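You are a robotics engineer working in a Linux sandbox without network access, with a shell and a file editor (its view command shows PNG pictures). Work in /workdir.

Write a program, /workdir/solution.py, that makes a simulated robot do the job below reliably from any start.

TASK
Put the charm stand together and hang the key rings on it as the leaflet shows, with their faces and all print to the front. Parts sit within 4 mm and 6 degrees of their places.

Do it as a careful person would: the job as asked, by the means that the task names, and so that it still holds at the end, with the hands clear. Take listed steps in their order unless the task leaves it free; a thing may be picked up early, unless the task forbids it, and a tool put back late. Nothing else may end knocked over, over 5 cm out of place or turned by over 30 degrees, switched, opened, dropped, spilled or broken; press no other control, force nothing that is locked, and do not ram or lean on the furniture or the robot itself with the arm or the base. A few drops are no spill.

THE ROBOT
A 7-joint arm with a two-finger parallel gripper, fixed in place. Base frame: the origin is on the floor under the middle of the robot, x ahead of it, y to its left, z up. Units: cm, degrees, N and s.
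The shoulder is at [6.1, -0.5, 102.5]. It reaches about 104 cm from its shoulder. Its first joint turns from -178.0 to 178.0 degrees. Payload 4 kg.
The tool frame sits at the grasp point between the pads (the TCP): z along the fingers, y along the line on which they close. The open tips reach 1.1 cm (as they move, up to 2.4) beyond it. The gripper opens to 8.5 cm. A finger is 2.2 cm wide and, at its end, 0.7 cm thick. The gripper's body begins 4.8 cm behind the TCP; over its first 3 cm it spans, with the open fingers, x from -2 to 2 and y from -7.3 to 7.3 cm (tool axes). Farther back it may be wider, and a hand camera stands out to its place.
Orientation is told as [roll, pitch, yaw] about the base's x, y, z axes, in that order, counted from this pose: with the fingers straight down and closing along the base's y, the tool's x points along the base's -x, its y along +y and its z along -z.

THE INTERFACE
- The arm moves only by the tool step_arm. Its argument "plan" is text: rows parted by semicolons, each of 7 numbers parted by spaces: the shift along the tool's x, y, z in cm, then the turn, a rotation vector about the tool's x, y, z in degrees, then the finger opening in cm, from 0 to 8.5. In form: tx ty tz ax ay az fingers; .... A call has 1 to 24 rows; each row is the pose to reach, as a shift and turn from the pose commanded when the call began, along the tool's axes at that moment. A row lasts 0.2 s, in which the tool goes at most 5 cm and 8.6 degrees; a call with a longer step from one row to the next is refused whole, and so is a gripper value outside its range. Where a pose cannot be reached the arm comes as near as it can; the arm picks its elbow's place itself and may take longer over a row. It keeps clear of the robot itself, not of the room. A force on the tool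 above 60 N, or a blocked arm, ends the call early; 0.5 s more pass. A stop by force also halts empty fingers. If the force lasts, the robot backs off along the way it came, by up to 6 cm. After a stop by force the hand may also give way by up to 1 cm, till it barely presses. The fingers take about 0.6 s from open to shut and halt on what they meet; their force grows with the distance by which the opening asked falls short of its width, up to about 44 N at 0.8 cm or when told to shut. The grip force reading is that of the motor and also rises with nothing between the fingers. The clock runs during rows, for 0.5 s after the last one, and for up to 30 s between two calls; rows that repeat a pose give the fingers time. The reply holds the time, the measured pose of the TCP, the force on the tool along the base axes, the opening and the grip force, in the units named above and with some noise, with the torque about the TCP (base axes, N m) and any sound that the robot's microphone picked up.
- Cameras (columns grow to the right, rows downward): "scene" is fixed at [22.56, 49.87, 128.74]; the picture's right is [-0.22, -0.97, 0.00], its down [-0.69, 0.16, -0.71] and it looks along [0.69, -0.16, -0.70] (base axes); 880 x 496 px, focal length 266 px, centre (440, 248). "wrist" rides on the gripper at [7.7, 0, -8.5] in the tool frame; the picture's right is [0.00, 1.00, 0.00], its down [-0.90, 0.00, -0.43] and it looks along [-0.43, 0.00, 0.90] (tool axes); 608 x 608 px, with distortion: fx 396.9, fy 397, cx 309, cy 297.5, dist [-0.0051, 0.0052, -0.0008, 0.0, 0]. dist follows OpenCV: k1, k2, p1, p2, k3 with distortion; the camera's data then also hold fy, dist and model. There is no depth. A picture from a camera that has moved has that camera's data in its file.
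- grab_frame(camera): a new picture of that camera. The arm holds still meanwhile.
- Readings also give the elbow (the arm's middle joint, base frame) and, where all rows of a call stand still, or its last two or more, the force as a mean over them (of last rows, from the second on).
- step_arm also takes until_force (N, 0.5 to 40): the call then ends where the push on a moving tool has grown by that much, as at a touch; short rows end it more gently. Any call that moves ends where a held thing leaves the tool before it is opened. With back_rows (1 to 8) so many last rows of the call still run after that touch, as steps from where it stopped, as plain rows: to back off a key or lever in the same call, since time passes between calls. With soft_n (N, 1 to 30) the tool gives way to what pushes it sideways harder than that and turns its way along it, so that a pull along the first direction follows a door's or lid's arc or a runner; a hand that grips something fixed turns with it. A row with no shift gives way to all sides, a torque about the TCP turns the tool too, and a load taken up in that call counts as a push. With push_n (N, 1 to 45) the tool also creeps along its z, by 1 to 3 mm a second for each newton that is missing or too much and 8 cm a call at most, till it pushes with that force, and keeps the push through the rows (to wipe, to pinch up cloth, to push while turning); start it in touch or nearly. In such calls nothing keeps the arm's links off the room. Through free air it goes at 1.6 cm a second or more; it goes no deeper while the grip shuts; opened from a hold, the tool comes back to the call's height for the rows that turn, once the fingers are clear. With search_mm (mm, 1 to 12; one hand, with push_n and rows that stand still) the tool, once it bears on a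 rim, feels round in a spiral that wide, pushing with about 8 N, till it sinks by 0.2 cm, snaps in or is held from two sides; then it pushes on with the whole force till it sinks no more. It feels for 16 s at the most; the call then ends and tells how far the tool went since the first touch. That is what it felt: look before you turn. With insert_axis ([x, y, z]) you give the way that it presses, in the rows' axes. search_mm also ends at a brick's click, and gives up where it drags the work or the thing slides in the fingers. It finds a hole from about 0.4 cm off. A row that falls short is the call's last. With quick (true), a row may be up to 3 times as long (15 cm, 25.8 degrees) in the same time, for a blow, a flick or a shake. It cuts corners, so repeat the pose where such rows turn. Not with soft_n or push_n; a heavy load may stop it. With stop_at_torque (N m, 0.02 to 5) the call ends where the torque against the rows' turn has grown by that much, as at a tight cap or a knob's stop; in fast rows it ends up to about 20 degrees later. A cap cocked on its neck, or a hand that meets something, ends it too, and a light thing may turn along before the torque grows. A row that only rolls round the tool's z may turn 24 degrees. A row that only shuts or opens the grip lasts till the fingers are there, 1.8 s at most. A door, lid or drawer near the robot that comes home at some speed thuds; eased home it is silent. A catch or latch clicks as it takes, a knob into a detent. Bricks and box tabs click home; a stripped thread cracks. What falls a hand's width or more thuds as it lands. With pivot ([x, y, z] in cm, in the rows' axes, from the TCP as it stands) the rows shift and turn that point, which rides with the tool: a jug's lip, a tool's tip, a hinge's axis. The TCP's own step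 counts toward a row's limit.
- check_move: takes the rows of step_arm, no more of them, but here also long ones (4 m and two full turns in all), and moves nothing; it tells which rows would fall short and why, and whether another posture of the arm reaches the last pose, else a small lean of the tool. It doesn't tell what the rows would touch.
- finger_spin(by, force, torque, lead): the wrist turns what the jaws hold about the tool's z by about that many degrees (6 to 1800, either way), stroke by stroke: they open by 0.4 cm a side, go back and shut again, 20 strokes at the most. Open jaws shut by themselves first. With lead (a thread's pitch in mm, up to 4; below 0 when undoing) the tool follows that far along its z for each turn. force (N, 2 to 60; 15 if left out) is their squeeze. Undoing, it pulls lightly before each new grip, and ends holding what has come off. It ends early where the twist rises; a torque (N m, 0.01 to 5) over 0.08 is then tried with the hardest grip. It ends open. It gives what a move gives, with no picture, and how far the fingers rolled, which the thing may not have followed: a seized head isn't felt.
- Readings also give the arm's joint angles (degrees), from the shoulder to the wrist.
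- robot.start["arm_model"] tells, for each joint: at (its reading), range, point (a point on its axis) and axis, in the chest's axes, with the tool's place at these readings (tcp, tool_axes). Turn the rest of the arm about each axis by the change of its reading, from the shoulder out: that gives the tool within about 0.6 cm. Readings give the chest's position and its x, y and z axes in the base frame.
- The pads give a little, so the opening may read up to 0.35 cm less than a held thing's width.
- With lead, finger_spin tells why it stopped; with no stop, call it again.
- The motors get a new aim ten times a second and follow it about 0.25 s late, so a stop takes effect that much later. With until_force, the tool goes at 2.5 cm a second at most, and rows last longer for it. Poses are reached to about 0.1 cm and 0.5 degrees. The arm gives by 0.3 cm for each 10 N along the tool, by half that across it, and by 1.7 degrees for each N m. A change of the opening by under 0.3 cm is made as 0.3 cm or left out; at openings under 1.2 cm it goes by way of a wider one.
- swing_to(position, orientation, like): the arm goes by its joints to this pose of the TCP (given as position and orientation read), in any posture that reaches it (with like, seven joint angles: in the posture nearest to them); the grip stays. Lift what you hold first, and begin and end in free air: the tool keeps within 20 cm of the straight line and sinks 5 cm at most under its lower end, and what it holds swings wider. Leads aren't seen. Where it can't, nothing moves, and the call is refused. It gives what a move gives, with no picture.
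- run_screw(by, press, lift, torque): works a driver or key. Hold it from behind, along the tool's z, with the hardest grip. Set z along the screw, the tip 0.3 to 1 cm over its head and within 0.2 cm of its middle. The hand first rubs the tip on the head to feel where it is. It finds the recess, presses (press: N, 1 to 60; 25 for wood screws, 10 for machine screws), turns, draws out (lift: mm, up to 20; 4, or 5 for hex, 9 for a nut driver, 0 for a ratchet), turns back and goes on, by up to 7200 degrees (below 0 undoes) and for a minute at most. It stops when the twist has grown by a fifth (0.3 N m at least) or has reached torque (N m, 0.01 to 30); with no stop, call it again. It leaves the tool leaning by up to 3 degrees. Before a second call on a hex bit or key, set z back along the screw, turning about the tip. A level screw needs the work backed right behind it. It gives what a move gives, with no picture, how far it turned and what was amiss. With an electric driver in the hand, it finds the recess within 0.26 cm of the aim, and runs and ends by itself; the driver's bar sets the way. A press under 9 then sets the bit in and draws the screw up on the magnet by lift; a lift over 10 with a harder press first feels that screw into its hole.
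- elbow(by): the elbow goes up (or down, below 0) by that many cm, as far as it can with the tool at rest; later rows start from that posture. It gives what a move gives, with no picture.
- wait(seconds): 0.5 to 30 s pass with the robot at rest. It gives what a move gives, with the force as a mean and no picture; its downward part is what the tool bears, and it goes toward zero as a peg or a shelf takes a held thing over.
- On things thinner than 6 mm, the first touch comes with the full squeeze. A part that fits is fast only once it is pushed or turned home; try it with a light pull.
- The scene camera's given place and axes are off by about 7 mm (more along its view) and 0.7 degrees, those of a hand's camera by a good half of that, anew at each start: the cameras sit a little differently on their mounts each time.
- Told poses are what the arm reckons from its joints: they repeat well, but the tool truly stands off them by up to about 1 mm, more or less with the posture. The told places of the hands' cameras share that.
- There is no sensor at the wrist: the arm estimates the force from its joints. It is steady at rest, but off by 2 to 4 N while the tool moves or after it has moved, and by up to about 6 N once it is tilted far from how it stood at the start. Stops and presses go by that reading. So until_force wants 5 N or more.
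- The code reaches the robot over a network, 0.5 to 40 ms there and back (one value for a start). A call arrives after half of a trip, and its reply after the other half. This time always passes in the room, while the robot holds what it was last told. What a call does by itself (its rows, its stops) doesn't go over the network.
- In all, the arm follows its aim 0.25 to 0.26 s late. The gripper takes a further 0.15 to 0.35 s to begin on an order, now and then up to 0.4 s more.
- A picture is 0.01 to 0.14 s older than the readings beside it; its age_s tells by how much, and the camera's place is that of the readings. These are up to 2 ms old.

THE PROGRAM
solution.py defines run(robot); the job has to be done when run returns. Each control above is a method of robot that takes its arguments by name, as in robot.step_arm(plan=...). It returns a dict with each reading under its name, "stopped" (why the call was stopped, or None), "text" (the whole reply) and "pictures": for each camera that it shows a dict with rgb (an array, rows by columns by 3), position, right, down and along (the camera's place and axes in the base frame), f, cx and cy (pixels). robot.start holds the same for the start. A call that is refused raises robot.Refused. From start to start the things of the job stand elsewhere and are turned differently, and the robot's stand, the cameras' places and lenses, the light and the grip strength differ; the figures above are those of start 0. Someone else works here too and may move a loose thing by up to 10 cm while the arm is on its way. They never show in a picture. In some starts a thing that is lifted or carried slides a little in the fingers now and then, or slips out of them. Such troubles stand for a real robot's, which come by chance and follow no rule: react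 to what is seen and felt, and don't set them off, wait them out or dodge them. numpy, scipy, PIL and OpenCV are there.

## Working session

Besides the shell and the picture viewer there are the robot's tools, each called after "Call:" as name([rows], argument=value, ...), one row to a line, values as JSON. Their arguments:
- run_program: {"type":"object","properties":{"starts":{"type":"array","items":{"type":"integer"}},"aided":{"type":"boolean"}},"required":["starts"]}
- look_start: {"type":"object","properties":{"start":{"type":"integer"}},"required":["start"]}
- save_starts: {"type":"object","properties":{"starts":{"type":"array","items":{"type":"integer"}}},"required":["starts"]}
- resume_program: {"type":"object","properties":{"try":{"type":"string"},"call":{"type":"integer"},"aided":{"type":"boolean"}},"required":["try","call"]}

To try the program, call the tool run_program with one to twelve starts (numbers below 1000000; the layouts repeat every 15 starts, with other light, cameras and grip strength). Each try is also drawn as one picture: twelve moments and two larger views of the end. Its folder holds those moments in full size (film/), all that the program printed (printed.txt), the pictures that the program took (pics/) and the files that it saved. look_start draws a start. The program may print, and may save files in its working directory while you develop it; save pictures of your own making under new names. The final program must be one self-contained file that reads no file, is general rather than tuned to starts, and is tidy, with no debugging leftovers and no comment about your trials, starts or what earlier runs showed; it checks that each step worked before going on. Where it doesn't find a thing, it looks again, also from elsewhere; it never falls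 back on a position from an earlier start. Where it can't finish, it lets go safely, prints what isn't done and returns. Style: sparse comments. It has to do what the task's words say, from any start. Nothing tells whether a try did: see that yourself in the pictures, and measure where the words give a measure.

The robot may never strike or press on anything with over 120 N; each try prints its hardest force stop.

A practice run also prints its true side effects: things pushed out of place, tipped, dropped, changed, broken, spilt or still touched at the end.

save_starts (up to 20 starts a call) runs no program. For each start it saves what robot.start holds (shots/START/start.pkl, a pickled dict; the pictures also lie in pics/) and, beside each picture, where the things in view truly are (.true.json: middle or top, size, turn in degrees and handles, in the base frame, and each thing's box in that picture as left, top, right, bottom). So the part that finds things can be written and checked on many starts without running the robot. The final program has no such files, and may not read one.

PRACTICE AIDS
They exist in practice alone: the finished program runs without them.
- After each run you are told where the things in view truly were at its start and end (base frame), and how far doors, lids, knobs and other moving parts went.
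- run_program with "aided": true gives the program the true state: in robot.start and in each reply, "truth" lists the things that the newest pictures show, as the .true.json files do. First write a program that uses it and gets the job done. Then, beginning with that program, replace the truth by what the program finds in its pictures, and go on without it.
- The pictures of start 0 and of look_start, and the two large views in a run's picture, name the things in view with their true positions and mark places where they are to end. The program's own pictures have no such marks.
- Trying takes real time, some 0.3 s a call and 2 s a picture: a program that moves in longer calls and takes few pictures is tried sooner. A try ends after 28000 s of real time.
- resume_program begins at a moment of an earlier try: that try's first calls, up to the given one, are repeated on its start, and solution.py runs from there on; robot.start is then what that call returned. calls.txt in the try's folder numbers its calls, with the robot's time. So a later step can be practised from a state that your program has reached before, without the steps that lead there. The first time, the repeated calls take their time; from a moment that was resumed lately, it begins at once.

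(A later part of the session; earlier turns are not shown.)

Call:
run_program(starts=[236,237,238,239,240,241,242,243,244,245,246,247])

```text
start 236: the program ran to its end; ended at 762 s after 528 calls; force stops 0; side effects: none; picture: runs/053_start236/film.png
truly, at the start (base frame, cm): slotted stand base middle [62.3, 33.5, 75.2], turned 133.0 degrees; stepped side panel middle [86.0, 31.3, 85.4], turned -48.0 degrees; stepped side panel middle [91.0, 25.6, 85.4], turned -48.0 degrees; peg rail middle [39.9, 43.3, 76.1], turned 21.0 degrees; peg rail middle [37.7, 48.8, 76.1], turned 21.0 degrees; header sign middle [35.0, 55.7, 78.4], turned 21.0 degrees; price tag middle [78.1, 19.9, 76.5], turned -70.0 degrees; pink clay dish middle [72.9, 8.9, 75.1], turned -91.0 degrees; green clay dish middle [74.6, -7.4, 75.1], turned -120.0 degrees; orange cat key ring middle [45.0, 24.1, 77.3], turned -53.0 degrees; green cat key ring middle [56.2, 9.3, 77.3], turned -53.0 degrees; orange cat key ring middle [48.7, 19.2, 77.3], turned -53.0 degrees; green cat key ring middle [52.5, 14.2, 77.3], turned -53.0 degrees; blue bear key ring middle [53.5, 22.8, 77.3], turned -53.0 degrees; yellow bear key ring middle [57.3, 17.8, 77.3], turned -53.0 degrees; blue bear key ring middle [61.0, 12.9, 77.3], turned -53.0 degrees
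truly, at the end (base frame, cm): slotted stand base middle [65.1, 38.5, 75.2], turned -15.0 degrees; stepped side panel middle [76.8, 38.6, 85.4], turned -15.0 degrees; stepped side panel middle [55.1, 44.2, 85.4], turned -15.0 degrees; peg rail middle [65.8, 41.1, 95.1], turned -15.0 degrees; peg rail middle [64.8, 37.2, 86.3], turned -15.0 degrees; header sign middle [66.8, 44.9, 97.5], turned -15.0 degrees; price tag middle [63.5, 32.1, 77.5], turned -14.0 degrees; pink clay dish middle [57.8, 34.7, 77.0], turned -44.0 degrees; green clay dish middle [69.8, 31.6, 77.0], turned -76.0 degrees; orange cat key ring middle [57.5, 38.7, 84.4], turned -14.0 degrees; green cat key ring middle [62.3, 37.4, 84.4], turned -14.0 degrees; orange cat key ring middle [67.2, 36.1, 84.4], turned -14.0 degrees; green cat key ring middle [72.0, 35.0, 84.4], turned -15.0 degrees; blue bear key ring middle [58.5, 42.5, 93.2], turned -16.0 degrees; yellow bear key ring middle [63.2, 41.2, 93.2], turned -16.0 degrees; blue bear key ring middle [68.2, 40.0, 93.2], turned -13.0 degrees
The stand is built and the key rings are hung.

start 237: the program ran to its end; ended at 691 s after 492 calls; force stops 0; side effects: none; picture: runs/053_start237/film.png
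truly, at the start (base frame, cm): slotted stand base middle [65.3, 41.8, 75.2], turned -49.0 degrees; stepped side panel middle [74.8, 20.4, 85.4], turned -26.0 degrees; stepped side panel middle [81.6, 17.0, 85.4], turned -26.0 degrees; peg rail middle [46.2, 48.1, 76.1], turned 48.0 degrees; peg rail middle [41.7, 52.2, 76.1], turned 48.0 degrees; header sign middle [36.3, 57.1, 78.4], turned 48.0 degrees; price tag middle [69.3, 9.0, 76.5], turned -6.0 degrees; pink clay dish middle [76.3, -2.1, 75.1], turned -163.0 degrees; green clay dish middle [53.7, 29.6, 75.1], turned 95.0 degrees; orange cat key ring middle [34.2, 24.1, 77.3], turned -37.0 degrees; green cat key ring middle [49.1, 12.9, 77.3], turned -37.0 degrees; orange cat key ring middle [39.2, 20.3, 77.3], turned -37.0 degrees; green cat key ring middle [44.1, 16.6, 77.3], turned -37.0 degrees; blue bear key ring middle [42.8, 25.1, 77.3], turned -37.0 degrees; yellow bear key ring middle [47.7, 21.4, 77.3], turned -37.0 degrees; blue bear key ring middle [52.7, 17.7, 77.3], turned -37.0 degrees
truly, at the end (base frame, cm): slotted stand base middle [63.4, 41.0, 75.2], turned -14.0 degrees; stepped side panel middle [75.0, 41.3, 85.4], turned -14.0 degrees; stepped side panel middle [53.2, 46.6, 85.4], turned -14.0 degrees; peg rail middle [64.0, 43.6, 95.1], turned -14.0 degrees; peg rail middle [63.1, 39.7, 86.3], turned -14.0 degrees; header sign middle [64.9, 47.4, 97.5], turned -14.0 degrees; price tag middle [61.8, 34.6, 77.5], turned -14.0 degrees; pink clay dish middle [56.0, 37.2, 77.0], turned -126.0 degrees; green clay dish middle [68.2, 34.2, 77.0], turned 158.0 degrees; orange cat key ring middle [65.4, 38.7, 84.4], turned -13.0 degrees; green cat key ring middle [60.6, 39.9, 84.4],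 turned -16.0 degrees; orange cat key ring middle [55.6, 41.1, 84.4], turned -14.0 degrees; green cat key ring middle [70.3, 37.4, 84.4], turned -17.0 degrees; blue bear key ring middle [66.3, 42.7, 93.2], turned -14.0 degrees; yellow bear key ring middle [61.4, 43.7, 93.2], turned -15.0 degrees; blue bear key ring middle [56.5, 44.9, 93.2], turned -16.0 degrees
The stand is built and the key rings are hung.

start 238: the program ran to its end; ended at 683 s after 475 calls; force stops 0; side effects: none; picture: runs/053_start238/film.png
truly, at the start (base frame, cm): slotted stand base middle [71.5, 28.0, 75.2], turned -127.0 degrees; stepped side panel middle [75.6, 6.4, 85.4], turned -42.0 degrees; stepped side panel middle [81.2, 1.3, 85.4], turned -42.0 degrees; peg rail middle [48.4, 34.0, 76.1], turned 51.0 degrees; peg rail middle [43.8, 37.8, 76.1], turned 51.0 degrees; header sign middle [38.1, 42.4, 78.4], turned 51.0 degrees; price tag middle [70.0, -8.8, 76.5], turned -51.0 degrees; pink clay dish middle [73.8, -18.7, 75.1], turned -19.0 degrees; green clay dish middle [89.3, -4.4, 75.1], turned 52.0 degrees; orange cat key ring middle [41.0, 12.5, 77.3], turned -43.0 degrees; green cat key ring middle [54.6, -0.2, 77.3], turned -43.0 degrees; orange cat key ring middle [45.6, 8.2, 77.3], turned -43.0 degrees; green cat key ring middle [50.1, 4.0, 77.3], turned -43.0 degrees; blue bear key ring middle [49.7, 12.6, 77.3], turned -43.0 degrees; yellow bear key ring middle [54.2, 8.4, 77.3], turned -43.0 degrees; blue bear key ring middle [58.7, 4.1, 77.3], turned -43.0 degrees
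truly, at the end (base frame, cm): slotted stand base middle [65.5, 26.3, 75.2], turned -33.0 degrees; stepped side panel middle [76.6, 22.7, 85.4], turned -33.0 degrees; stepped side panel middle [57.7, 34.9, 85.4], turned -33.0 degrees; peg rail middle [67.0, 28.6, 95.1], turned -33.0 degrees; peg rail middle [64.8, 25.2, 86.3], turned -33.0 degrees; header sign middle [69.1, 31.8, 97.5], turned -33.0 degrees; price tag middle [61.9, 20.8, 77.5], turned -33.0 degrees; pink clay dish middle [57.3, 25.1, 77.0], turned 8.0 degrees; green clay dish middle [67.7, 18.3, 77.0], turned 79.0 degrees; orange cat key ring middle [66.7, 23.4, 84.4], turned -32.0 degrees; green cat key ring middle [70.9, 20.6, 84.4], turned -32.0 degrees; orange cat key ring middle [58.3, 28.9, 84.4], turned -33.0 degrees; green cat key ring middle [62.4, 26.2, 84.4], turned -34.0 degrees; blue bear key ring middle [68.8, 26.9, 93.2], turned -33.0 degrees; yellow bear key ring middle [64.7, 29.6, 93.2], turned -31.0 degrees; blue bear key ring middle [60.4, 32.3, 93.2], turned -32.0 degrees
The stand is built and the key rings are hung.

start 239: the program ran to its end; ended at 710 s after 507 calls; force stops 0; side effects: none; picture: runs/053_start239/film.png
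truly, at the start (base frame, cm): slotted stand base middle [61.3, 37.9, 75.2], turned 60.0 degrees; stepped side panel middle [76.7, 20.1, 85.4], turned -49.0 degrees; stepped side panel middle [81.7, 14.4, 85.4], turned -49.0 degrees; peg rail middle [34.8, 38.4, 76.1], turned 31.0 degrees; peg rail middle [31.6, 43.5, 76.1], turned 31.0 degrees; header sign middle [27.8, 49.8, 78.4], turned 31.0 degrees; price tag middle [65.7, 7.5, 76.5], turned -20.0 degrees; pink clay dish middle [82.1, 3.6, 75.1], turned 70.0 degrees; green clay dish middle [68.1, -8.3, 75.1], turned -157.0 degrees; orange cat key ring middle [39.8, 20.5, 77.3], turned -42.0 degrees; green cat key ring middle [53.6, 8.0, 77.3], turned -42.0 degrees; orange cat key ring middle [44.4, 16.3, 77.3], turned -42.0 degrees; green cat key ring middle [49.0, 12.1, 77.3], turned -42.0 degrees; blue bear key ring middle [48.4, 20.7, 77.3], turned -42.0 degrees; yellow bear key ring middle [53.0, 16.6, 77.3], turned -42.0 degrees; blue bear key ring middle [57.6, 12.4, 77.3], turned -42.0 degrees
truly, at the end (base frame, cm): slotted stand base middle [62.4, 38.3, 75.2], turned -14.0 degrees; stepped side panel middle [74.0, 38.5, 85.4], turned -14.0 degrees; stepped side panel middle [52.3, 43.9, 85.4], turned -14.0 degrees; peg rail middle [63.1, 40.9, 95.1], turned -14.0 degrees; peg rail middle [62.1, 37.0, 86.3], turned -14.0 degrees; header sign middle [64.0, 44.7, 97.5], turned -14.0 degrees; price tag middle [60.8, 31.9, 77.5], turned -14.0 degrees; pink clay dish middle [55.1, 34.5, 77.0], turned 115.0 degrees; green clay dish middle [67.1, 31.5, 77.0], turned -111.0 degrees; orange cat key ring middle [64.4, 36.2, 84.4], turned -14.0 degrees; green cat key ring middle [59.5, 37.2, 84.4], turned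 -14.0 degrees; orange cat key ring middle [54.8, 38.5, 84.4], turned -14.0 degrees; green cat key ring middle [69.2, 34.8, 84.4], turned -14.0 degrees; blue bear key ring middle [65.4, 39.8, 93.2], turned -14.0 degrees; yellow bear key ring middle [60.6, 40.9, 93.2], turned -17.0 degrees; blue bear key ring middle [55.7, 42.2, 93.2], turned -12.0 degrees
The stand is built and the key rings are hung.

start 240: the program ran to its end; ended at 663 s after 487 calls; force stops 0; side effects: none; picture: runs/053_start240/film.png
truly, at the start (base frame, cm): slotted stand base middle [64.3, 31.9, 75.2], turned -32.0 degrees; stepped side panel middle [84.2, 20.0, 85.4], turned -74.0 degrees; stepped side panel middle [86.2, 12.7, 85.4], turned -74.0 degrees; peg rail middle [43.1, 41.3, 76.1], turned 41.0 degrees; peg rail middle [39.1, 45.9, 76.1], turned 41.0 degrees; header sign middle [34.3, 51.4, 78.4], turned 41.0 degrees; price tag middle [69.1, 5.0, 76.5], turned -45.0 degrees; pink clay dish middle [73.6, -7.9, 75.1], turned -110.0 degrees; green clay dish middle [67.1, -2.8, 75.1], turned 66.0 degrees; orange cat key ring middle [44.4, 19.2, 77.3], turned -44.0 degrees; green cat key ring middle [57.7, 6.2, 77.3], turned -44.0 degrees; orange cat key ring middle [48.9, 14.9, 77.3], turned -44.0 degrees; green cat key ring middle [53.3, 10.6, 77.3], turned -44.0 degrees; blue bear key ring middle [53.1, 19.2, 77.3], turned -44.0 degrees; yellow bear key ring middle [57.5, 14.9, 77.3], turned -44.0 degrees; blue bear key ring middle [61.9, 10.5, 77.3], turned -44.0 degrees
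truly, at the end (base frame, cm): slotted stand base middle [64.5, 32.0, 75.2], turned -31.0 degrees; stepped side panel middle [75.6, 28.7, 85.4], turned -31.0 degrees; stepped side panel middle [56.6, 40.5, 85.4], turned -32.0 degrees; peg rail middle [65.9, 34.3, 95.1], turned -32.0 degrees; peg rail middle [63.8, 30.9, 86.3], turned -32.0 degrees; header sign middle [68.0, 37.7, 97.5], turned -32.0 degrees; price tag middle [61.1, 26.4, 77.5], turned -31.0 degrees; pink clay dish middle [56.4, 30.7, 77.0], turned -83.0 degrees; green clay dish middle [67.0, 24.2, 77.0], turned 95.0 degrees; orange cat key ring middle [65.6, 29.3, 84.4], turned -34.0 degrees; green cat key ring middle [70.0, 26.6, 84.4], turned -34.0 degrees; orange cat key ring middle [57.1, 34.5, 84.4], turned -34.0 degrees; green cat key ring middle [61.4, 31.9, 84.4], turned -34.0 degrees; blue bear key ring middle [59.2, 37.8, 93.2], turned -34.0 degrees; yellow bear key ring middle [63.5, 35.3, 93.2], turned -33.0 degrees; blue bear key ring middle [67.8, 32.8, 93.2], turned -32.0 degrees
The stand is built and the key rings are hung.

start 241: the program ran to its end; ended at 716 s after 505 calls; force stops 0; side effects: none; picture: runs/053_start241/film.png
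truly, at the start (base frame, cm): slotted stand base middle [62.4, 38.4, 75.2], turned 62.0 degrees; stepped side panel middle [73.6, 18.0, 85.4], turned -39.0 degrees; stepped side panel middle [79.6, 13.3, 85.4], turned -39.0 degrees; peg rail middle [32.8, 38.3, 76.1], turned 50.0 degrees; peg rail middle [28.2, 42.1, 76.1], turned 50.0 degrees; header sign middle [22.6, 46.8, 78.4], turned 50.0 degrees; price tag middle [57.2, 9.4, 76.5], turned -31.0 degrees; pink clay dish middle [73.6, 0.7, 75.1], turned -130.0 degrees; green clay dish middle [51.5, -0.5, 75.1], turned 35.0 degrees; orange cat key ring middle [32.0, 21.8, 77.3], turned -27.0 degrees; green cat key ring middle [48.5, 13.3, 77.3], turned -27.0 degrees; orange cat key ring middle [37.5, 19.0, 77.3], turned -27.0 degrees; green cat key ring middle [43.0, 16.1, 77.3], turned -27.0 degrees; blue bear key ring middle [40.3, 24.3, 77.3], turned -27.0 degrees; yellow bear key ring middle [45.8, 21.4, 77.3], turned -27.0 degrees; blue bear key ring middle [51.3, 18.6, 77.3], turned -27.0 degrees
truly, at the end (base frame, cm): slotted stand base middle [61.4, 39.7, 75.2], turned -12.0 degrees; stepped side panel middle [73.0, 40.3, 85.4], turned -12.0 degrees; stepped side panel middle [51.1, 45.1, 85.4], turned -12.0 degrees; peg rail middle [62.0, 42.4, 95.1], turned -12.0 degrees; peg rail middle [61.1, 38.5, 86.3], turned -12.0 degrees; header sign middle [62.8, 46.2, 97.5], turned -12.0 degrees; price tag middle [60.0, 33.3, 77.5], turned -12.0 degrees; pink clay dish middle [54.1, 35.7, 77.0], turned -84.0 degrees; green clay dish middle [66.4, 33.0, 77.0], turned 75.0 degrees; orange cat key ring middle [63.6, 37.5, 84.4], turned -10.0 degrees; green cat key ring middle [58.5, 38.5, 84.4], turned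 -14.0 degrees; orange cat key ring middle [53.8, 39.7, 84.4], turned -12.0 degrees; green cat key ring middle [68.4, 36.4, 84.4], turned -12.0 degrees; blue bear key ring middle [64.3, 41.5, 93.2], turned -13.0 degrees; yellow bear key ring middle [59.4, 42.5, 93.2], turned -13.0 degrees; blue bear key ring middle [54.6, 43.5, 93.2], turned -12.0 degrees
The stand is built and the key rings are hung.

start 242: the program ran to its end; ended at 730 s after 509 calls; force stops 0; side effects: none; picture: runs/053_start242/film.png
truly, at the start (base frame, cm): slotted stand base middle [66.0, 36.2, 75.2], turned -162.0 degrees; stepped side panel middle [73.7, 17.1, 85.4], turned -44.0 degrees; stepped side panel middle [79.1, 11.8, 85.4], turned -44.0 degrees; peg rail middle [45.9, 48.0, 76.1], turned 42.0 degrees; peg rail middle [41.9, 52.5, 76.1], turned 42.0 degrees; header sign middle [37.0, 58.0, 78.4], turned 42.0 degrees; price tag middle [60.1, 1.7, 76.5], turned -59.0 degrees; pink clay dish middle [92.6, 8.0, 75.1], turned 76.0 degrees; green clay dish middle [81.3, -1.3, 75.1], turned -35.0 degrees; orange cat key ring middle [37.6, 19.2, 77.3], turned -30.0 degrees; green cat key ring middle [53.8, 10.0, 77.3], turned -30.0 degrees; orange cat key ring middle [43.0, 16.2, 77.3], turned -30.0 degrees; green cat key ring middle [48.4, 13.1, 77.3], turned -30.0 degrees; blue bear key ring middle [46.0, 21.4, 77.3], turned -30.0 degrees; yellow bear key ring middle [51.4, 18.3, 77.3], turned -30.0 degrees; blue bear key ring middle [56.8, 15.3, 77.3], turned -30.0 degrees
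truly, at the end (base frame, cm): slotted stand base middle [61.3, 34.4, 75.2], turned -23.0 degrees; stepped side panel middle [72.8, 32.8, 85.4], turned -23.0 degrees; stepped side panel middle [52.1, 41.5, 85.4], turned -23.0 degrees; peg rail middle [62.3, 36.9, 95.1], turned -23.0 degrees; peg rail middle [60.8, 33.2, 86.3], turned -23.0 degrees; header sign middle [63.9, 40.5, 97.5], turned -23.0 degrees; price tag middle [58.8, 28.3, 77.5], turned -23.0 degrees; pink clay dish middle [53.5, 31.8, 77.0], turned 113.0 degrees; green clay dish middle [64.9, 27.0, 77.0], turned 1.0 degrees; orange cat key ring middle [62.9, 31.9, 84.4], turned -22.0 degrees; green cat key ring middle [67.5, 30.0, 84.4], turned -24.0 degrees; orange cat key ring middle [53.7, 35.8, 84.4], turned -24.0 degrees; green cat key ring middle [58.3, 33.8, 84.4], turned -23.0 degrees; blue bear key ring middle [55.2, 39.6, 93.2], turned -24.0 degrees; yellow bear key ring middle [59.8, 37.5, 93.2], turned -25.0 degrees; blue bear key ring middle [64.4, 35.6, 93.2], turned -23.0 degrees
The stand is built and the key rings are hung.

start 243: the program ran to its end; ended at 856 s after 583 calls; force stops 0; side effects: none; picture: runs/053_start243/film.png
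truly, at the start (base frame, cm): slotted stand base middle [56.7, 32.2, 75.2], turned 162.0 degrees; stepped side panel middle [76.2, 17.2, 85.4], turned -43.0 degrees; stepped side panel middle [81.7, 12.0, 85.4], turned -43.0 degrees; peg rail middle [35.5, 42.3, 76.1], turned 41.0 degrees; peg rail middle [31.5, 46.8, 76.1], turned 41.0 degrees; header sign middle [26.7, 52.3, 78.4], turned 41.0 degrees; price tag middle [68.2, 2.9, 76.5], turned -17.0 degrees; pink clay dish middle [58.6, -5.3, 75.1], turned 91.0 degrees; green clay dish middle [76.1, -4.4, 75.1], turned 163.0 degrees; orange cat key ring middle [37.2, 18.7, 77.3], turned -55.0 degrees; green cat key ring middle [47.8, 3.4, 77.3], turned -55.0 degrees; orange cat key ring middle [40.7, 13.6, 77.3], turned -55.0 degrees; green cat key ring middle [44.2, 8.5, 77.3], turned -55.0 degrees; blue bear key ring middle [45.7, 17.0, 77.3], turned -55.0 degrees; yellow bear key ring middle [49.2, 11.9, 77.3], turned -55.0 degrees; blue bear key ring middle [52.7, 6.8, 77.3], turned -55.0 degrees
truly, at the end (base frame, cm): slotted stand base middle [54.9, 33.7, 75.2], turned -16.0 degrees; stepped side panel middle [66.6, 33.5, 85.4], turned -16.0 degrees; stepped side panel middle [45.1, 39.8, 85.4], turned -16.0 degrees; peg rail middle [55.7, 36.3, 95.1], turned -16.0 degrees; peg rail middle [54.6, 32.5, 86.3], turned -16.0 degrees; header sign middle [56.8, 40.1, 97.5], turned -16.0 degrees; price tag middle [53.1, 27.3, 77.5], turned -16.0 degrees; pink clay dish middle [47.5, 30.2, 77.0], turned 135.0 degrees; green clay dish middle [59.4, 26.8, 77.0], turned -168.0 degrees; orange cat key ring middle [47.4, 34.4, 84.4], turned -19.0 degrees; green cat key ring middle [61.6, 29.9, 84.4], turned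 -17.0 degrees; orange cat key ring middle [56.9, 31.4, 84.4], turned -16.0 degrees; green cat key ring middle [52.1, 32.7, 84.4], turned -19.0 degrees; blue bear key ring middle [58.0, 35.4, 93.2], turned -17.0 degrees; yellow bear key ring middle [62.8, 33.9, 93.2], turned -17.0 degrees; blue bear key ring middle [48.3, 38.0, 93.2], turned -18.0 degrees
Trouble: the load slipped out of the fingers.
The stand is built and the key rings are hung.

start 244: the program ran to its end; ended at 716 s after 487 calls; force stops 0; side effects: none; picture: runs/053_start244/film.png
truly, at the start (base frame, cm): slotted stand base middle [66.1, 30.3, 75.2], turned 40.0 degrees; stepped side panel middle [81.0, 14.9, 85.4], turned -17.0 degrees; stepped side panel middle [88.2, 12.7, 85.4], turned -17.0 degrees; peg rail middle [42.5, 33.9, 76.1], turned 48.0 degrees; peg rail middle [38.0, 37.9, 76.1], turned 48.0 degrees; header sign middle [32.5, 42.8, 78.4], turned 48.0 degrees; price tag middle [75.6, -2.4, 76.5], turned -77.0 degrees; pink clay dish middle [67.7, 6.2, 75.1], turned -79.0 degrees; green clay dish middle [79.6, -16.0, 75.1], turned 131.0 degrees; orange cat key ring middle [42.6, 11.9, 77.3], turned -47.0 degrees; green cat key ring middle [55.4, -1.6, 77.3], turned -47.0 degrees; orange cat key ring middle [46.9, 7.4, 77.3], turned -47.0 degrees; green cat key ring middle [51.1, 2.9, 77.3], turned -47.0 degrees; blue bear key ring middle [51.2, 11.5, 77.3], turned -47.0 degrees; yellow bear key ring middle [55.5, 7.0, 77.3], turned -47.0 degrees; blue bear key ring middle [59.7, 2.5, 77.3], turned -47.0 degrees
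truly, at the end (base frame, cm): slotted stand base middle [66.5, 32.7, 75.2], turned -19.0 degrees; stepped side panel middle [78.1, 31.8, 85.4], turned -19.0 degrees; stepped side panel middle [57.0, 39.2, 85.4], turned -19.0 degrees; peg rail middle [67.4, 35.2, 95.1], turned -19.0 degrees; peg rail middle [66.1, 31.5, 86.3], turned -19.0 degrees; header sign middle [68.7, 38.9, 97.5], turned -20.0 degrees; price tag middle [64.4, 26.5, 77.5], turned -19.0 degrees; pink clay dish middle [58.9, 29.6, 77.0], turned -70.0 degrees; green clay dish middle [70.7, 25.4, 77.0], turned 172.0 degrees; orange cat key ring middle [68.3, 30.3, 84.4], turned -20.0 degrees; green cat key ring middle [73.0, 28.6, 84.4], turned -20.0 degrees; orange cat key ring middle [58.9, 33.6, 84.4], turned -19.0 degrees; green cat key ring middle [63.5, 31.9, 84.4], turned -21.0 degrees; blue bear key ring middle [60.2, 37.4, 93.2], turned -20.0 degrees; yellow bear key ring middle [64.9, 35.7, 93.2], turned -20.0 degrees; blue bear key ring middle [69.6, 34.1, 93.2], turned -21.0 degrees
The stand is built and the key rings are hung.

start 245: the program ran to its end; ended at 752 s after 518 calls; force stops 0; side effects: none; picture: runs/053_start245/film.png
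truly, at the start (base frame, cm): slotted stand base middle [63.7, 38.6, 75.2], turned -28.0 degrees; stepped side panel middle [82.3, 22.7, 85.4], turned -20.0 degrees; stepped side panel middle [89.4, 20.2, 85.4], turned -20.0 degrees; peg rail middle [40.5, 43.8, 76.1], turned 49.0 degrees; peg rail middle [36.0, 47.8, 76.1], turned 49.0 degrees; header sign middle [30.5, 52.6, 78.4], turned 49.0 degrees; price tag middle [70.6, 15.5, 76.5], turned -58.0 degrees; pink clay dish middle [63.3, 11.8, 75.1], turned -65.0 degrees; green clay dish middle [74.7, -6.3, 75.1], turned 152.0 degrees; orange cat key ring middle [38.2, 30.1, 77.3], turned -49.0 degrees; green cat key ring middle [50.4, 16.1, 77.3], turned -49.0 degrees; orange cat key ring middle [42.2, 25.4, 77.3], turned -49.0 degrees; green cat key ring middle [46.3, 20.7, 77.3], turned -49.0 degrees; blue bear key ring middle [46.8, 29.4, 77.3], turned -49.0 degrees; yellow bear key ring middle [50.8, 24.7, 77.3], turned -49.0 degrees; blue bear key ring middle [54.9, 20.0, 77.3], turned -49.0 degrees
truly, at the end (base frame, cm): slotted stand base middle [63.6, 38.6, 75.2], turned -14.0 degrees; stepped side panel middle [75.3, 38.9, 85.4], turned -14.0 degrees; stepped side panel middle [53.5, 44.1, 85.4], turned -14.0 degrees; peg rail middle [64.3, 41.2, 95.1], turned -14.0 degrees; peg rail middle [63.3, 37.3, 86.3], turned -14.0 degrees; header sign middle [65.2, 45.0, 97.5], turned -13.0 degrees; price tag middle [62.1, 32.2, 77.5], turned -14.0 degrees; pink clay dish middle [56.2, 34.8, 77.0], turned -24.0 degrees; green clay dish middle [68.5, 31.8, 77.1], turned -159.0 degrees; orange cat key ring middle [56.0, 38.6, 84.4], turned -14.0 degrees; green cat key ring middle [60.8, 37.5, 84.4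], turned -14.0 degrees; orange cat key ring middle [65.6, 36.4, 84.4], turned -14.0 degrees; green cat key ring middle [70.6, 35.2, 84.4], turned -13.0 degrees; blue bear key ring middle [66.6, 40.2, 93.2], turned -12.0 degrees; yellow bear key ring middle [61.7, 41.4, 93.2], turned -15.0 degrees; blue bear key ring middle [56.8, 42.6, 93.2], turned -16.0 degrees
The stand is built and the key rings are hung.

start 246: the program ran to its end; ended at 713 s after 502 calls; force stops 0; side effects: none; picture: runs/053_start246/film.png
truly, at the start (base frame, cm): slotted stand base middle [70.3, 33.5, 75.2], turned 53.0 degrees; stepped side panel middle [83.2, 15.2, 85.4], turned -57.0 degrees; stepped side panel middle [87.4, 8.8, 85.4], turned -57.0 degrees; peg rail middle [41.4, 36.5, 76.1], turned 31.0 degrees; peg rail middle [38.3, 41.7, 76.1], turned 31.0 degrees; header sign middle [34.6, 48.0, 78.4], turned 31.0 degrees; price tag middle [72.2, 9.2, 76.5], turned -22.0 degrees; pink clay dish middle [78.0, -12.5, 75.1], turned -81.0 degrees; green clay dish middle [69.6, -4.1, 75.1], turned 39.0 degrees; orange cat key ring middle [44.2, 25.3, 77.3], turned -61.0 degrees; green cat key ring middle [53.2, 9.0, 77.3], turned -61.0 degrees; orange cat key ring middle [47.2, 19.8, 77.3], turned -61.0 degrees; green cat key ring middle [50.2, 14.4, 77.3], turned -61.0 degrees; blue bear key ring middle [52.5, 22.7, 77.3], turned -61.0 degrees; yellow bear key ring middle [55.4, 17.3, 77.3], turned -61.0 degrees; blue bear key ring middle [58.4, 11.9, 77.3], turned -61.0 degrees
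truly, at the end (base frame, cm): slotted stand base middle [69.5, 33.8, 75.2], turned -11.0 degrees; stepped side panel middle [81.1, 34.6, 85.4], turned -11.0 degrees; stepped side panel middle [59.2, 39.0, 85.4], turned -11.0 degrees; peg rail middle [70.1, 36.5, 95.1], turned -11.0 degrees; peg rail middle [69.3, 32.6, 86.3], turned -11.0 degrees; header sign middle [70.8, 40.3, 97.5], turned -11.0 degrees; price tag middle [68.2, 27.4, 77.5], turned -11.0 degrees; pink clay dish middle [62.3, 29.6, 77.0], turned -40.0 degrees; green clay dish middle [74.7, 27.3, 77.0], turned 93.0 degrees; orange cat key ring middle [61.8, 33.6, 84.4], turned -11.0 degrees; green cat key ring middle [66.7, 32.7, 84.4], turned -11.0 degrees; orange cat key ring middle [71.7, 31.6, 84.4], turned -11.0 degrees; green cat key ring middle [76.6, 30.6, 84.4], turned -11.0 degrees; blue bear key ring middle [72.4, 35.6, 93.2], turned -11.0 degrees; yellow bear key ring middle [77.3, 34.6, 93.2], turned -11.0 degrees; blue bear key ring middle [62.6, 37.5, 93.2], turned -11.0 degrees
The stand is built and the key rings are hung.

start 247: the program ran to its end; ended at 708 s after 498 calls; force stops 0; side effects: none; picture: runs/053_start247/film.png
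truly, at the start (base frame, cm): slotted stand base middle [68.8, 32.1, 75.2], turned -49.0 degrees; stepped side panel middle [82.6, 15.4, 85.4], turned -41.0 degrees; stepped side panel middle [88.3, 10.4, 85.4], turned -41.0 degrees; peg rail middle [40.6, 40.1, 76.1], turned 46.0 degrees; peg rail middle [36.3, 44.3, 76.1], turned 46.0 degrees; header sign middle [31.1, 49.4, 78.4], turned 46.0 degrees; price tag middle [75.0, 3.8, 76.5], turned -37.0 degrees; pink clay dish middle [83.5, -1.2, 75.1], turned 68.0 degrees; green clay dish middle [63.6, -0.9, 75.1], turned -90.0 degrees; orange cat key ring middle [43.6, 25.4, 77.3], turned -55.0 degrees; green cat key ring middle [54.2, 10.1, 77.3], turned -55.0 degrees; orange cat key ring middle [47.1, 20.3, 77.3], turned -55.0 degrees; green cat key ring middle [50.6, 15.2, 77.3], turned -55.0 degrees; blue bear key ring middle [52.0, 23.7, 77.3], turned -55.0 degrees; yellow bear key ring middle [55.6, 18.6, 77.3], turned -55.0 degrees; blue bear key ring middle [59.1, 13.5, 77.3], turned -55.0 degrees
truly, at the end (base frame, cm): slotted stand base middle [66.9, 36.0, 75.2], turned -14.0 degrees; stepped side panel middle [78.6, 36.2, 85.4], turned -14.0 degrees; stepped side panel middle [56.8, 41.7, 85.4], turned -14.0 degrees; peg rail middle [67.6, 38.6, 95.1], turned -14.0 degrees; peg rail middle [66.6, 34.7, 86.3], turned -14.0 degrees; header sign middle [68.6, 42.4, 97.5], turned -14.0 degrees; price tag middle [65.4, 29.6, 77.5], turned -14.0 degrees; pink clay dish middle [59.5, 32.3, 77.0], turned 127.0 degrees; green clay dish middle [71.6, 29.2, 77.0], turned -40.0 degrees; orange cat key ring middle [59.2, 36.2, 84.4], turned -15.0 degrees; green cat key ring middle [64.2, 34.8, 84.4],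 turned -16.0 degrees; orange cat key ring middle [69.0, 33.7, 84.4], turned -14.0 degrees; green cat key ring middle [73.7, 32.4, 84.4], turned -14.0 degrees; blue bear key ring middle [69.9, 37.6, 93.2], turned -14.0 degrees; yellow bear key ring middle [65.0, 38.9, 93.2], turned -17.0 degrees; blue bear key ring middle [60.2, 40.1, 93.2], turned -14.0 degrees
The stand is built and the key rings are hung.
```

```bash
cd /workdir/dev && cat > t130.py <<'E'
D={
236:"65.1 38.5 -15|76.8 38.6;55.1 44.2;65.8 41.1;64.8 37.2;66.8 44.9;63.5 32.1;57.8 34.7;69.8 31.6|57.5 38.7 -14;62.3 37.4 -14;67.2 36.1 -14;72.0 35.0 -15;58.5 42.5 -16;63.2 41.2 -16;68.2 40.0 -13",
237:"63.4 41.0 -14|75.0 41.3;53.2 46.6;64.0 43.6;63.1 39.7;64.9 47.4;61.8 34.6;56.0 37.2;68.2 34.2|65.4 38.7 -13;60.6 39.9 -16;55.6 41.1 -14;70.3 37.4 -17;66.3 42.7 -14;61.4 43.7 -15;56.5 44.9 -16",
238:"65.5 26.3 -33|76.6 22.7;57.7 34.9;67.0 28.6;64.8 25.2;69.1 31.8;61.9 20.8;57.3 25.1;67.7 18.3|66.7 23.4 -32;70.9 20.6 -32;58.3 28.9 -33;62.4 26.2 -34;68.8 26.9 -33;64.7 29.6 -31;60.4 32.3 -32",
239:"62.4 38.3 -14|74.0 38.5;52.3 43.9;63.1 40.9;62.1 37.0;64.0 44.7;60.8 31.9;55.1 34.5;67.1 31.5|64.4 36.2 -14;59.5 37.2 -14;54.8 38.5 -14;69.2 34.8 -14;65.4 39.8 -14;60.6 40.9 -17;55.7 42.2 -12",
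240:"64.5 32.0 -31|75.6 28.7;56.6 40.5;65.9 34.3;63.8 30.9;68.0 37.7;61.1 26.4;56.4 30.7;67.0 24.2|65.6 29.3 -34;70.0 26.6 -34;57.1 34.5 -34;61.4 31.9 -34;59.2 37.8 -34;63.5 35.3 -33;67.8 32.8 -32",
241:"61.4 39.7 -12|73.0 40.3;51.1 45.1;62.0 42.4;61.1 38.5;62.8 46.2;60.0 33.3;54.1 35.7;66.4 33.0|63.6 37.5 -10;58.5 38.5 -14;53.8 39.7 -12;68.4 36.4 -12;64.3 41.5 -13;59.4 42.5 -13;54.6 43.5 -12",
242:"61.3 34.4 -23|72.8 32.8;52.1 41.5;62.3 36.9;60.8 33.2;63.9 40.5;58.8 28.3;53.5 31.8;64.9 27.0|62.9 31.9 -22;67.5 30.0 -24;53.7 35.8 -24;58.3 33.8 -23;55.2 39.6 -24;59.8 37.5 -25;64.4 35.6 -23",
243:"54.9 33.7 -16|66.6 33.5;45.1 39.8;55.7 36.3;54.6 32.5;56.8 40.1;53.1 27.3;47.5 30.2;59.4 26.8|47.4 34.4 -19;61.6 29.9 -17;56.9 31.4 -16;52.1 32.7 -19;58.0 35.4 -17;62.8 33.9 -17;48.3 38.0 -18",
244:"66.5 32.7 -19|78.1 31.8;57.0 39.2;67.4 35.2;66.1 31.5;68.7 38.9;64.4 26.5;58.9 29.6;70.7 25.4|68.3 30.3 -20;73.0 28.6 -20;58.9 33.6 -19;63.5 31.9 -21;60.2 37.4 -20;64.9 35.7 -20;69.6 34.1 -21",
245:"63.6 38.6 -14|75.3 38.9;53.5 44.1;64.3 41.2;63.3 37.3;65.2 45.0;62.1 32.2;56.2 34.8;68.5 31.8|56.0 38.6 -14;60.8 37.5 -14;65.6 36.4 -14;70.6 35.2 -13;66.6 40.2 -12;61.7 41.4 -15;56.8 42.6 -16",
246:"69.5 33.8 -11|81.1 34.6;59.2 39.0;70.1 36.5;69.3 32.6;70.8 40.3;68.2 27.4;62.3 29.6;74.7 27.3|61.8 33.6 -11;66.7 32.7 -11;71.7 31.6 -11;76.6 30.6 -11;72.4 35.6 -11;77.3 34.6 -11;62.6 37.5 -11",
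247:"66.9 36.0 -14|78.6 36.2;56.8 41.7;67.6 38.6;66.6 34.7;68.6 42.4;65.4 29.6;59.5 32.3;71.6 29.2|59.2 36.2 -15;64.2 34.8 -16;69.0 33.7 -14;73.7 32.4 -14;69.9 37.6 -14;65.0 38.9 -17;60.2 40.1 -14",
}
if __name__=='__main__':
    import t123,t124
    t123.go(D); t124.go('053',D)
E
time python3 t130.py
```

```text
236 parts 0.11 rings [0.1  0.11 0.19 0.06 0.15 0.19 0.16] yaw 1.5
237 parts 0.14 rings [0.09 0.07 0.13 0.21 0.08 0.2  0.21] yaw 3.3
238 parts 0.13 rings [0.14 0.23 0.06 0.11 0.06 0.04 0.07] yaw 1.8
239 parts 0.1 rings [0.13 0.11 0.08 0.1  0.16 0.27 0.17] yaw 3.0
240 parts 0.2 rings [0.15 0.03 0.15 0.1  0.21 0.11 0.15] yaw 2.2
241 parts 0.12 rings [0.12 0.14 0.09 0.07 0.07 0.06 0.09] yaw 2.4
242 parts 0.08 rings [0.06 0.08 0.05 0.06 0.17 0.1  0.11] yaw 2.2
243 parts 0.16 rings [0.26 0.09 0.07 0.12 0.17 0.09 0.07] yaw 2.7
244 parts 0.18 rings [0.01 0.05 0.03 0.1  0.02 0.03 0.04] yaw 1.7
245 parts 0.15 rings [0.14 0.06 0.04 0.1  0.09 0.05 0.05] yaw 2.6
246 parts 0.23 rings [0.04 0.05 0.1  0.11 0.01 0.01 0.06] yaw 0.4
247 parts 0.12 rings [0.02 0.23 0.11 0.16 0.05 0.05 0.01] yaw 2.8
236 ['0.18cm 2.1deg fit 0.86', '0.09cm 2.6deg fit 0.90']
237 ['0.22cm 2.6deg fit 0.85', '0.10cm 3.6deg fit 0.87']
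238 ['0.07cm 1.5deg fit 0.85', '0.07cm 2.8deg fit 0.82']
239 ['0.24cm 3.4deg fit 0.87', '0.25cm 2.3deg fit 0.80']
240 ['0.16cm 2.3deg fit 0.92', '0.16cm 2.5deg fit 0.86']
241 ['0.12cm 2.1deg fit 0.83', '0.11cm 3.5deg fit 0.83']
242 ['0.16cm 2.9deg fit 0.87', '0.11cm 1.8deg fit 0.87']
243 ['0.09cm 2.2deg fit 0.85', '0.06cm 2.2deg fit 0.85']
244 ['0.15cm 2.3deg fit 0.83', '0.10cm 2.4deg fit 0.85']
245 ['0.12cm 2.4deg fit 0.91', '0.06cm 1.6deg fit 0.87']
246 ['0.14cm 2.5deg fit 0.83', '0.10cm 0.9deg fit 0.87']
247 ['0.13cm 3.5deg fit 0.87', '0.15cm 3.3deg fit 0.83']
real	0m56.179s
user	0m54.116s
sys	0m0.680s
```

View /workdir/pics/a.png

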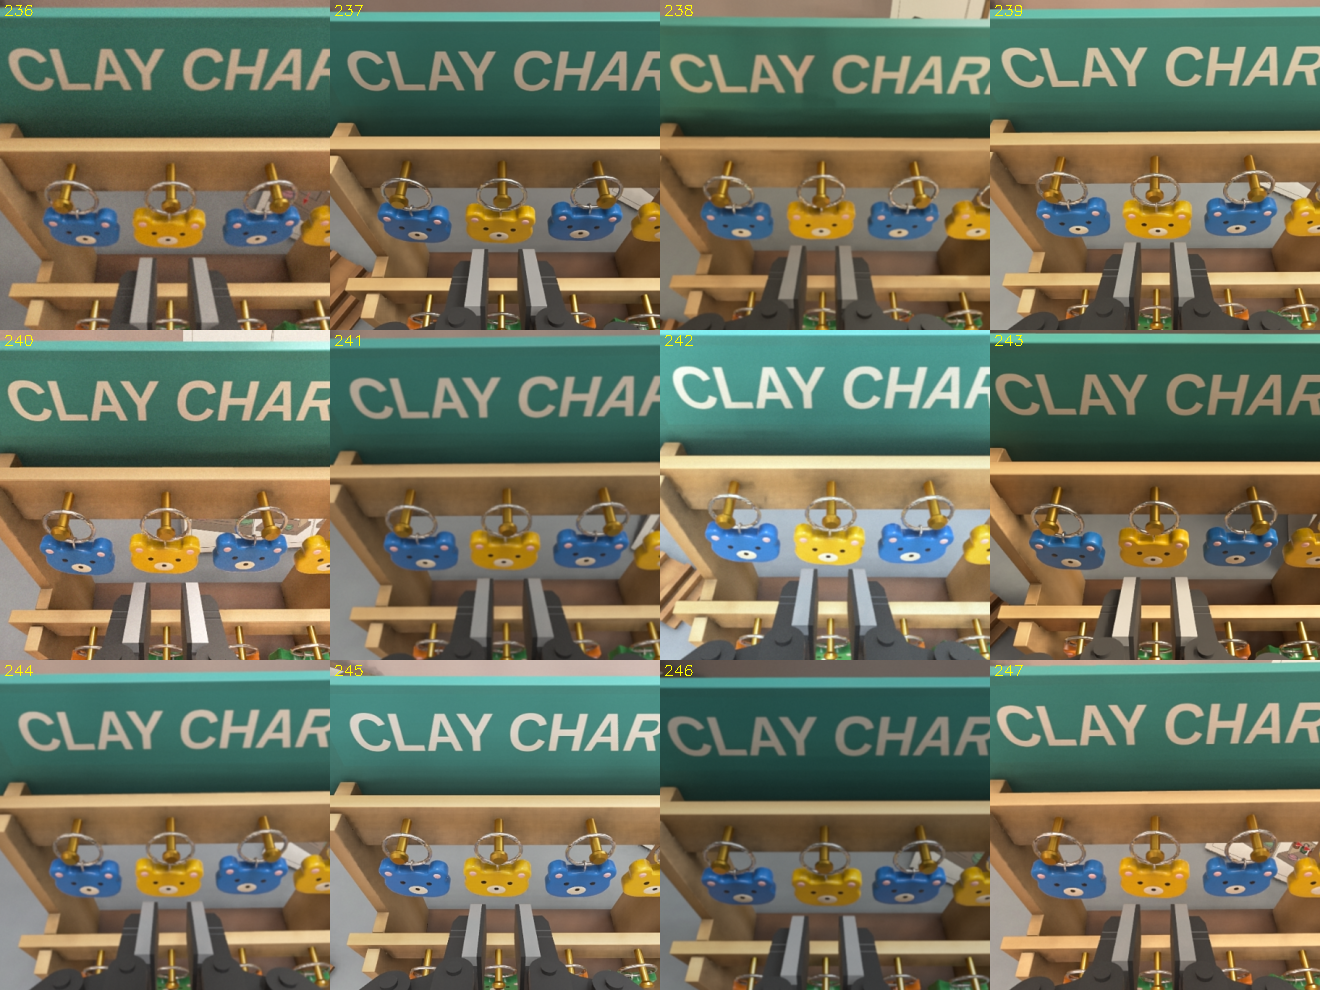

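View /workdir/runs/053_start243/film.png

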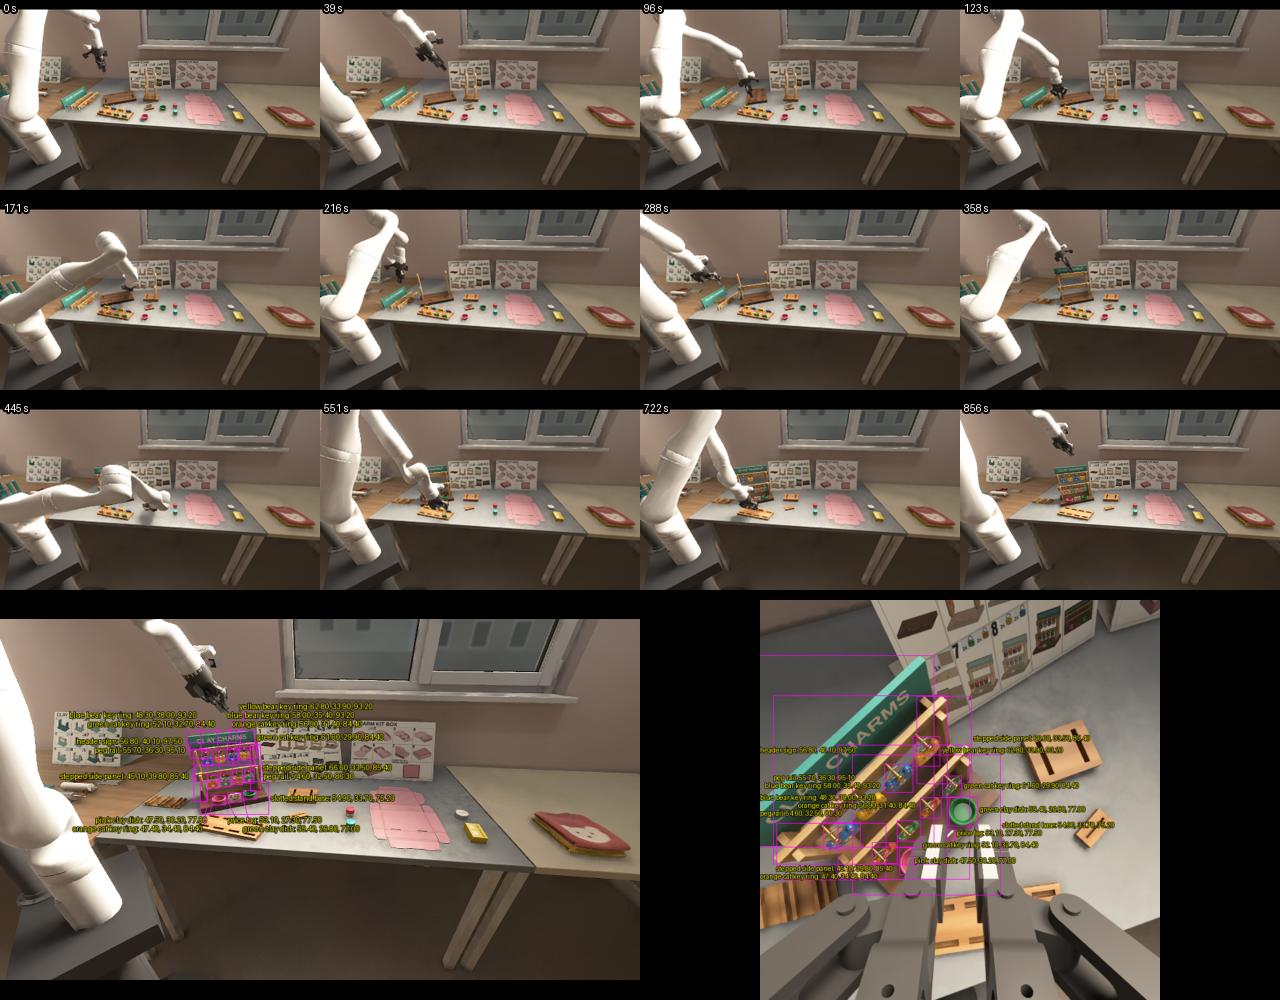

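```bash
cd /workdir; grep -n -i "left the tool\|held thing" runs/053_start243/calls.txt | head -3 | cut -c1-250; sed -n 1,3p runs/053_start243/calls.txt | cut -c1-200; cat runs/053_start243/printed.txt | head; cat dev/t126.py; cmp solution.py dev/final053.py && echo same
```

```text
1 1.9 s step_arm
2 9.8 s swing_to
3 9.9 s check_move
Trouble: the load slipped out of the fingers.
The stand is built and the key rings are hung.
from m1 import *
run=sys.argv[1]; P=finalviews(run)
cs=list(map(int,sys.argv[3:])); n=int(sys.argv[2])
tile([small(P[c]['rgb'],n,c) for c in cs],cols=1320//n)
same
```

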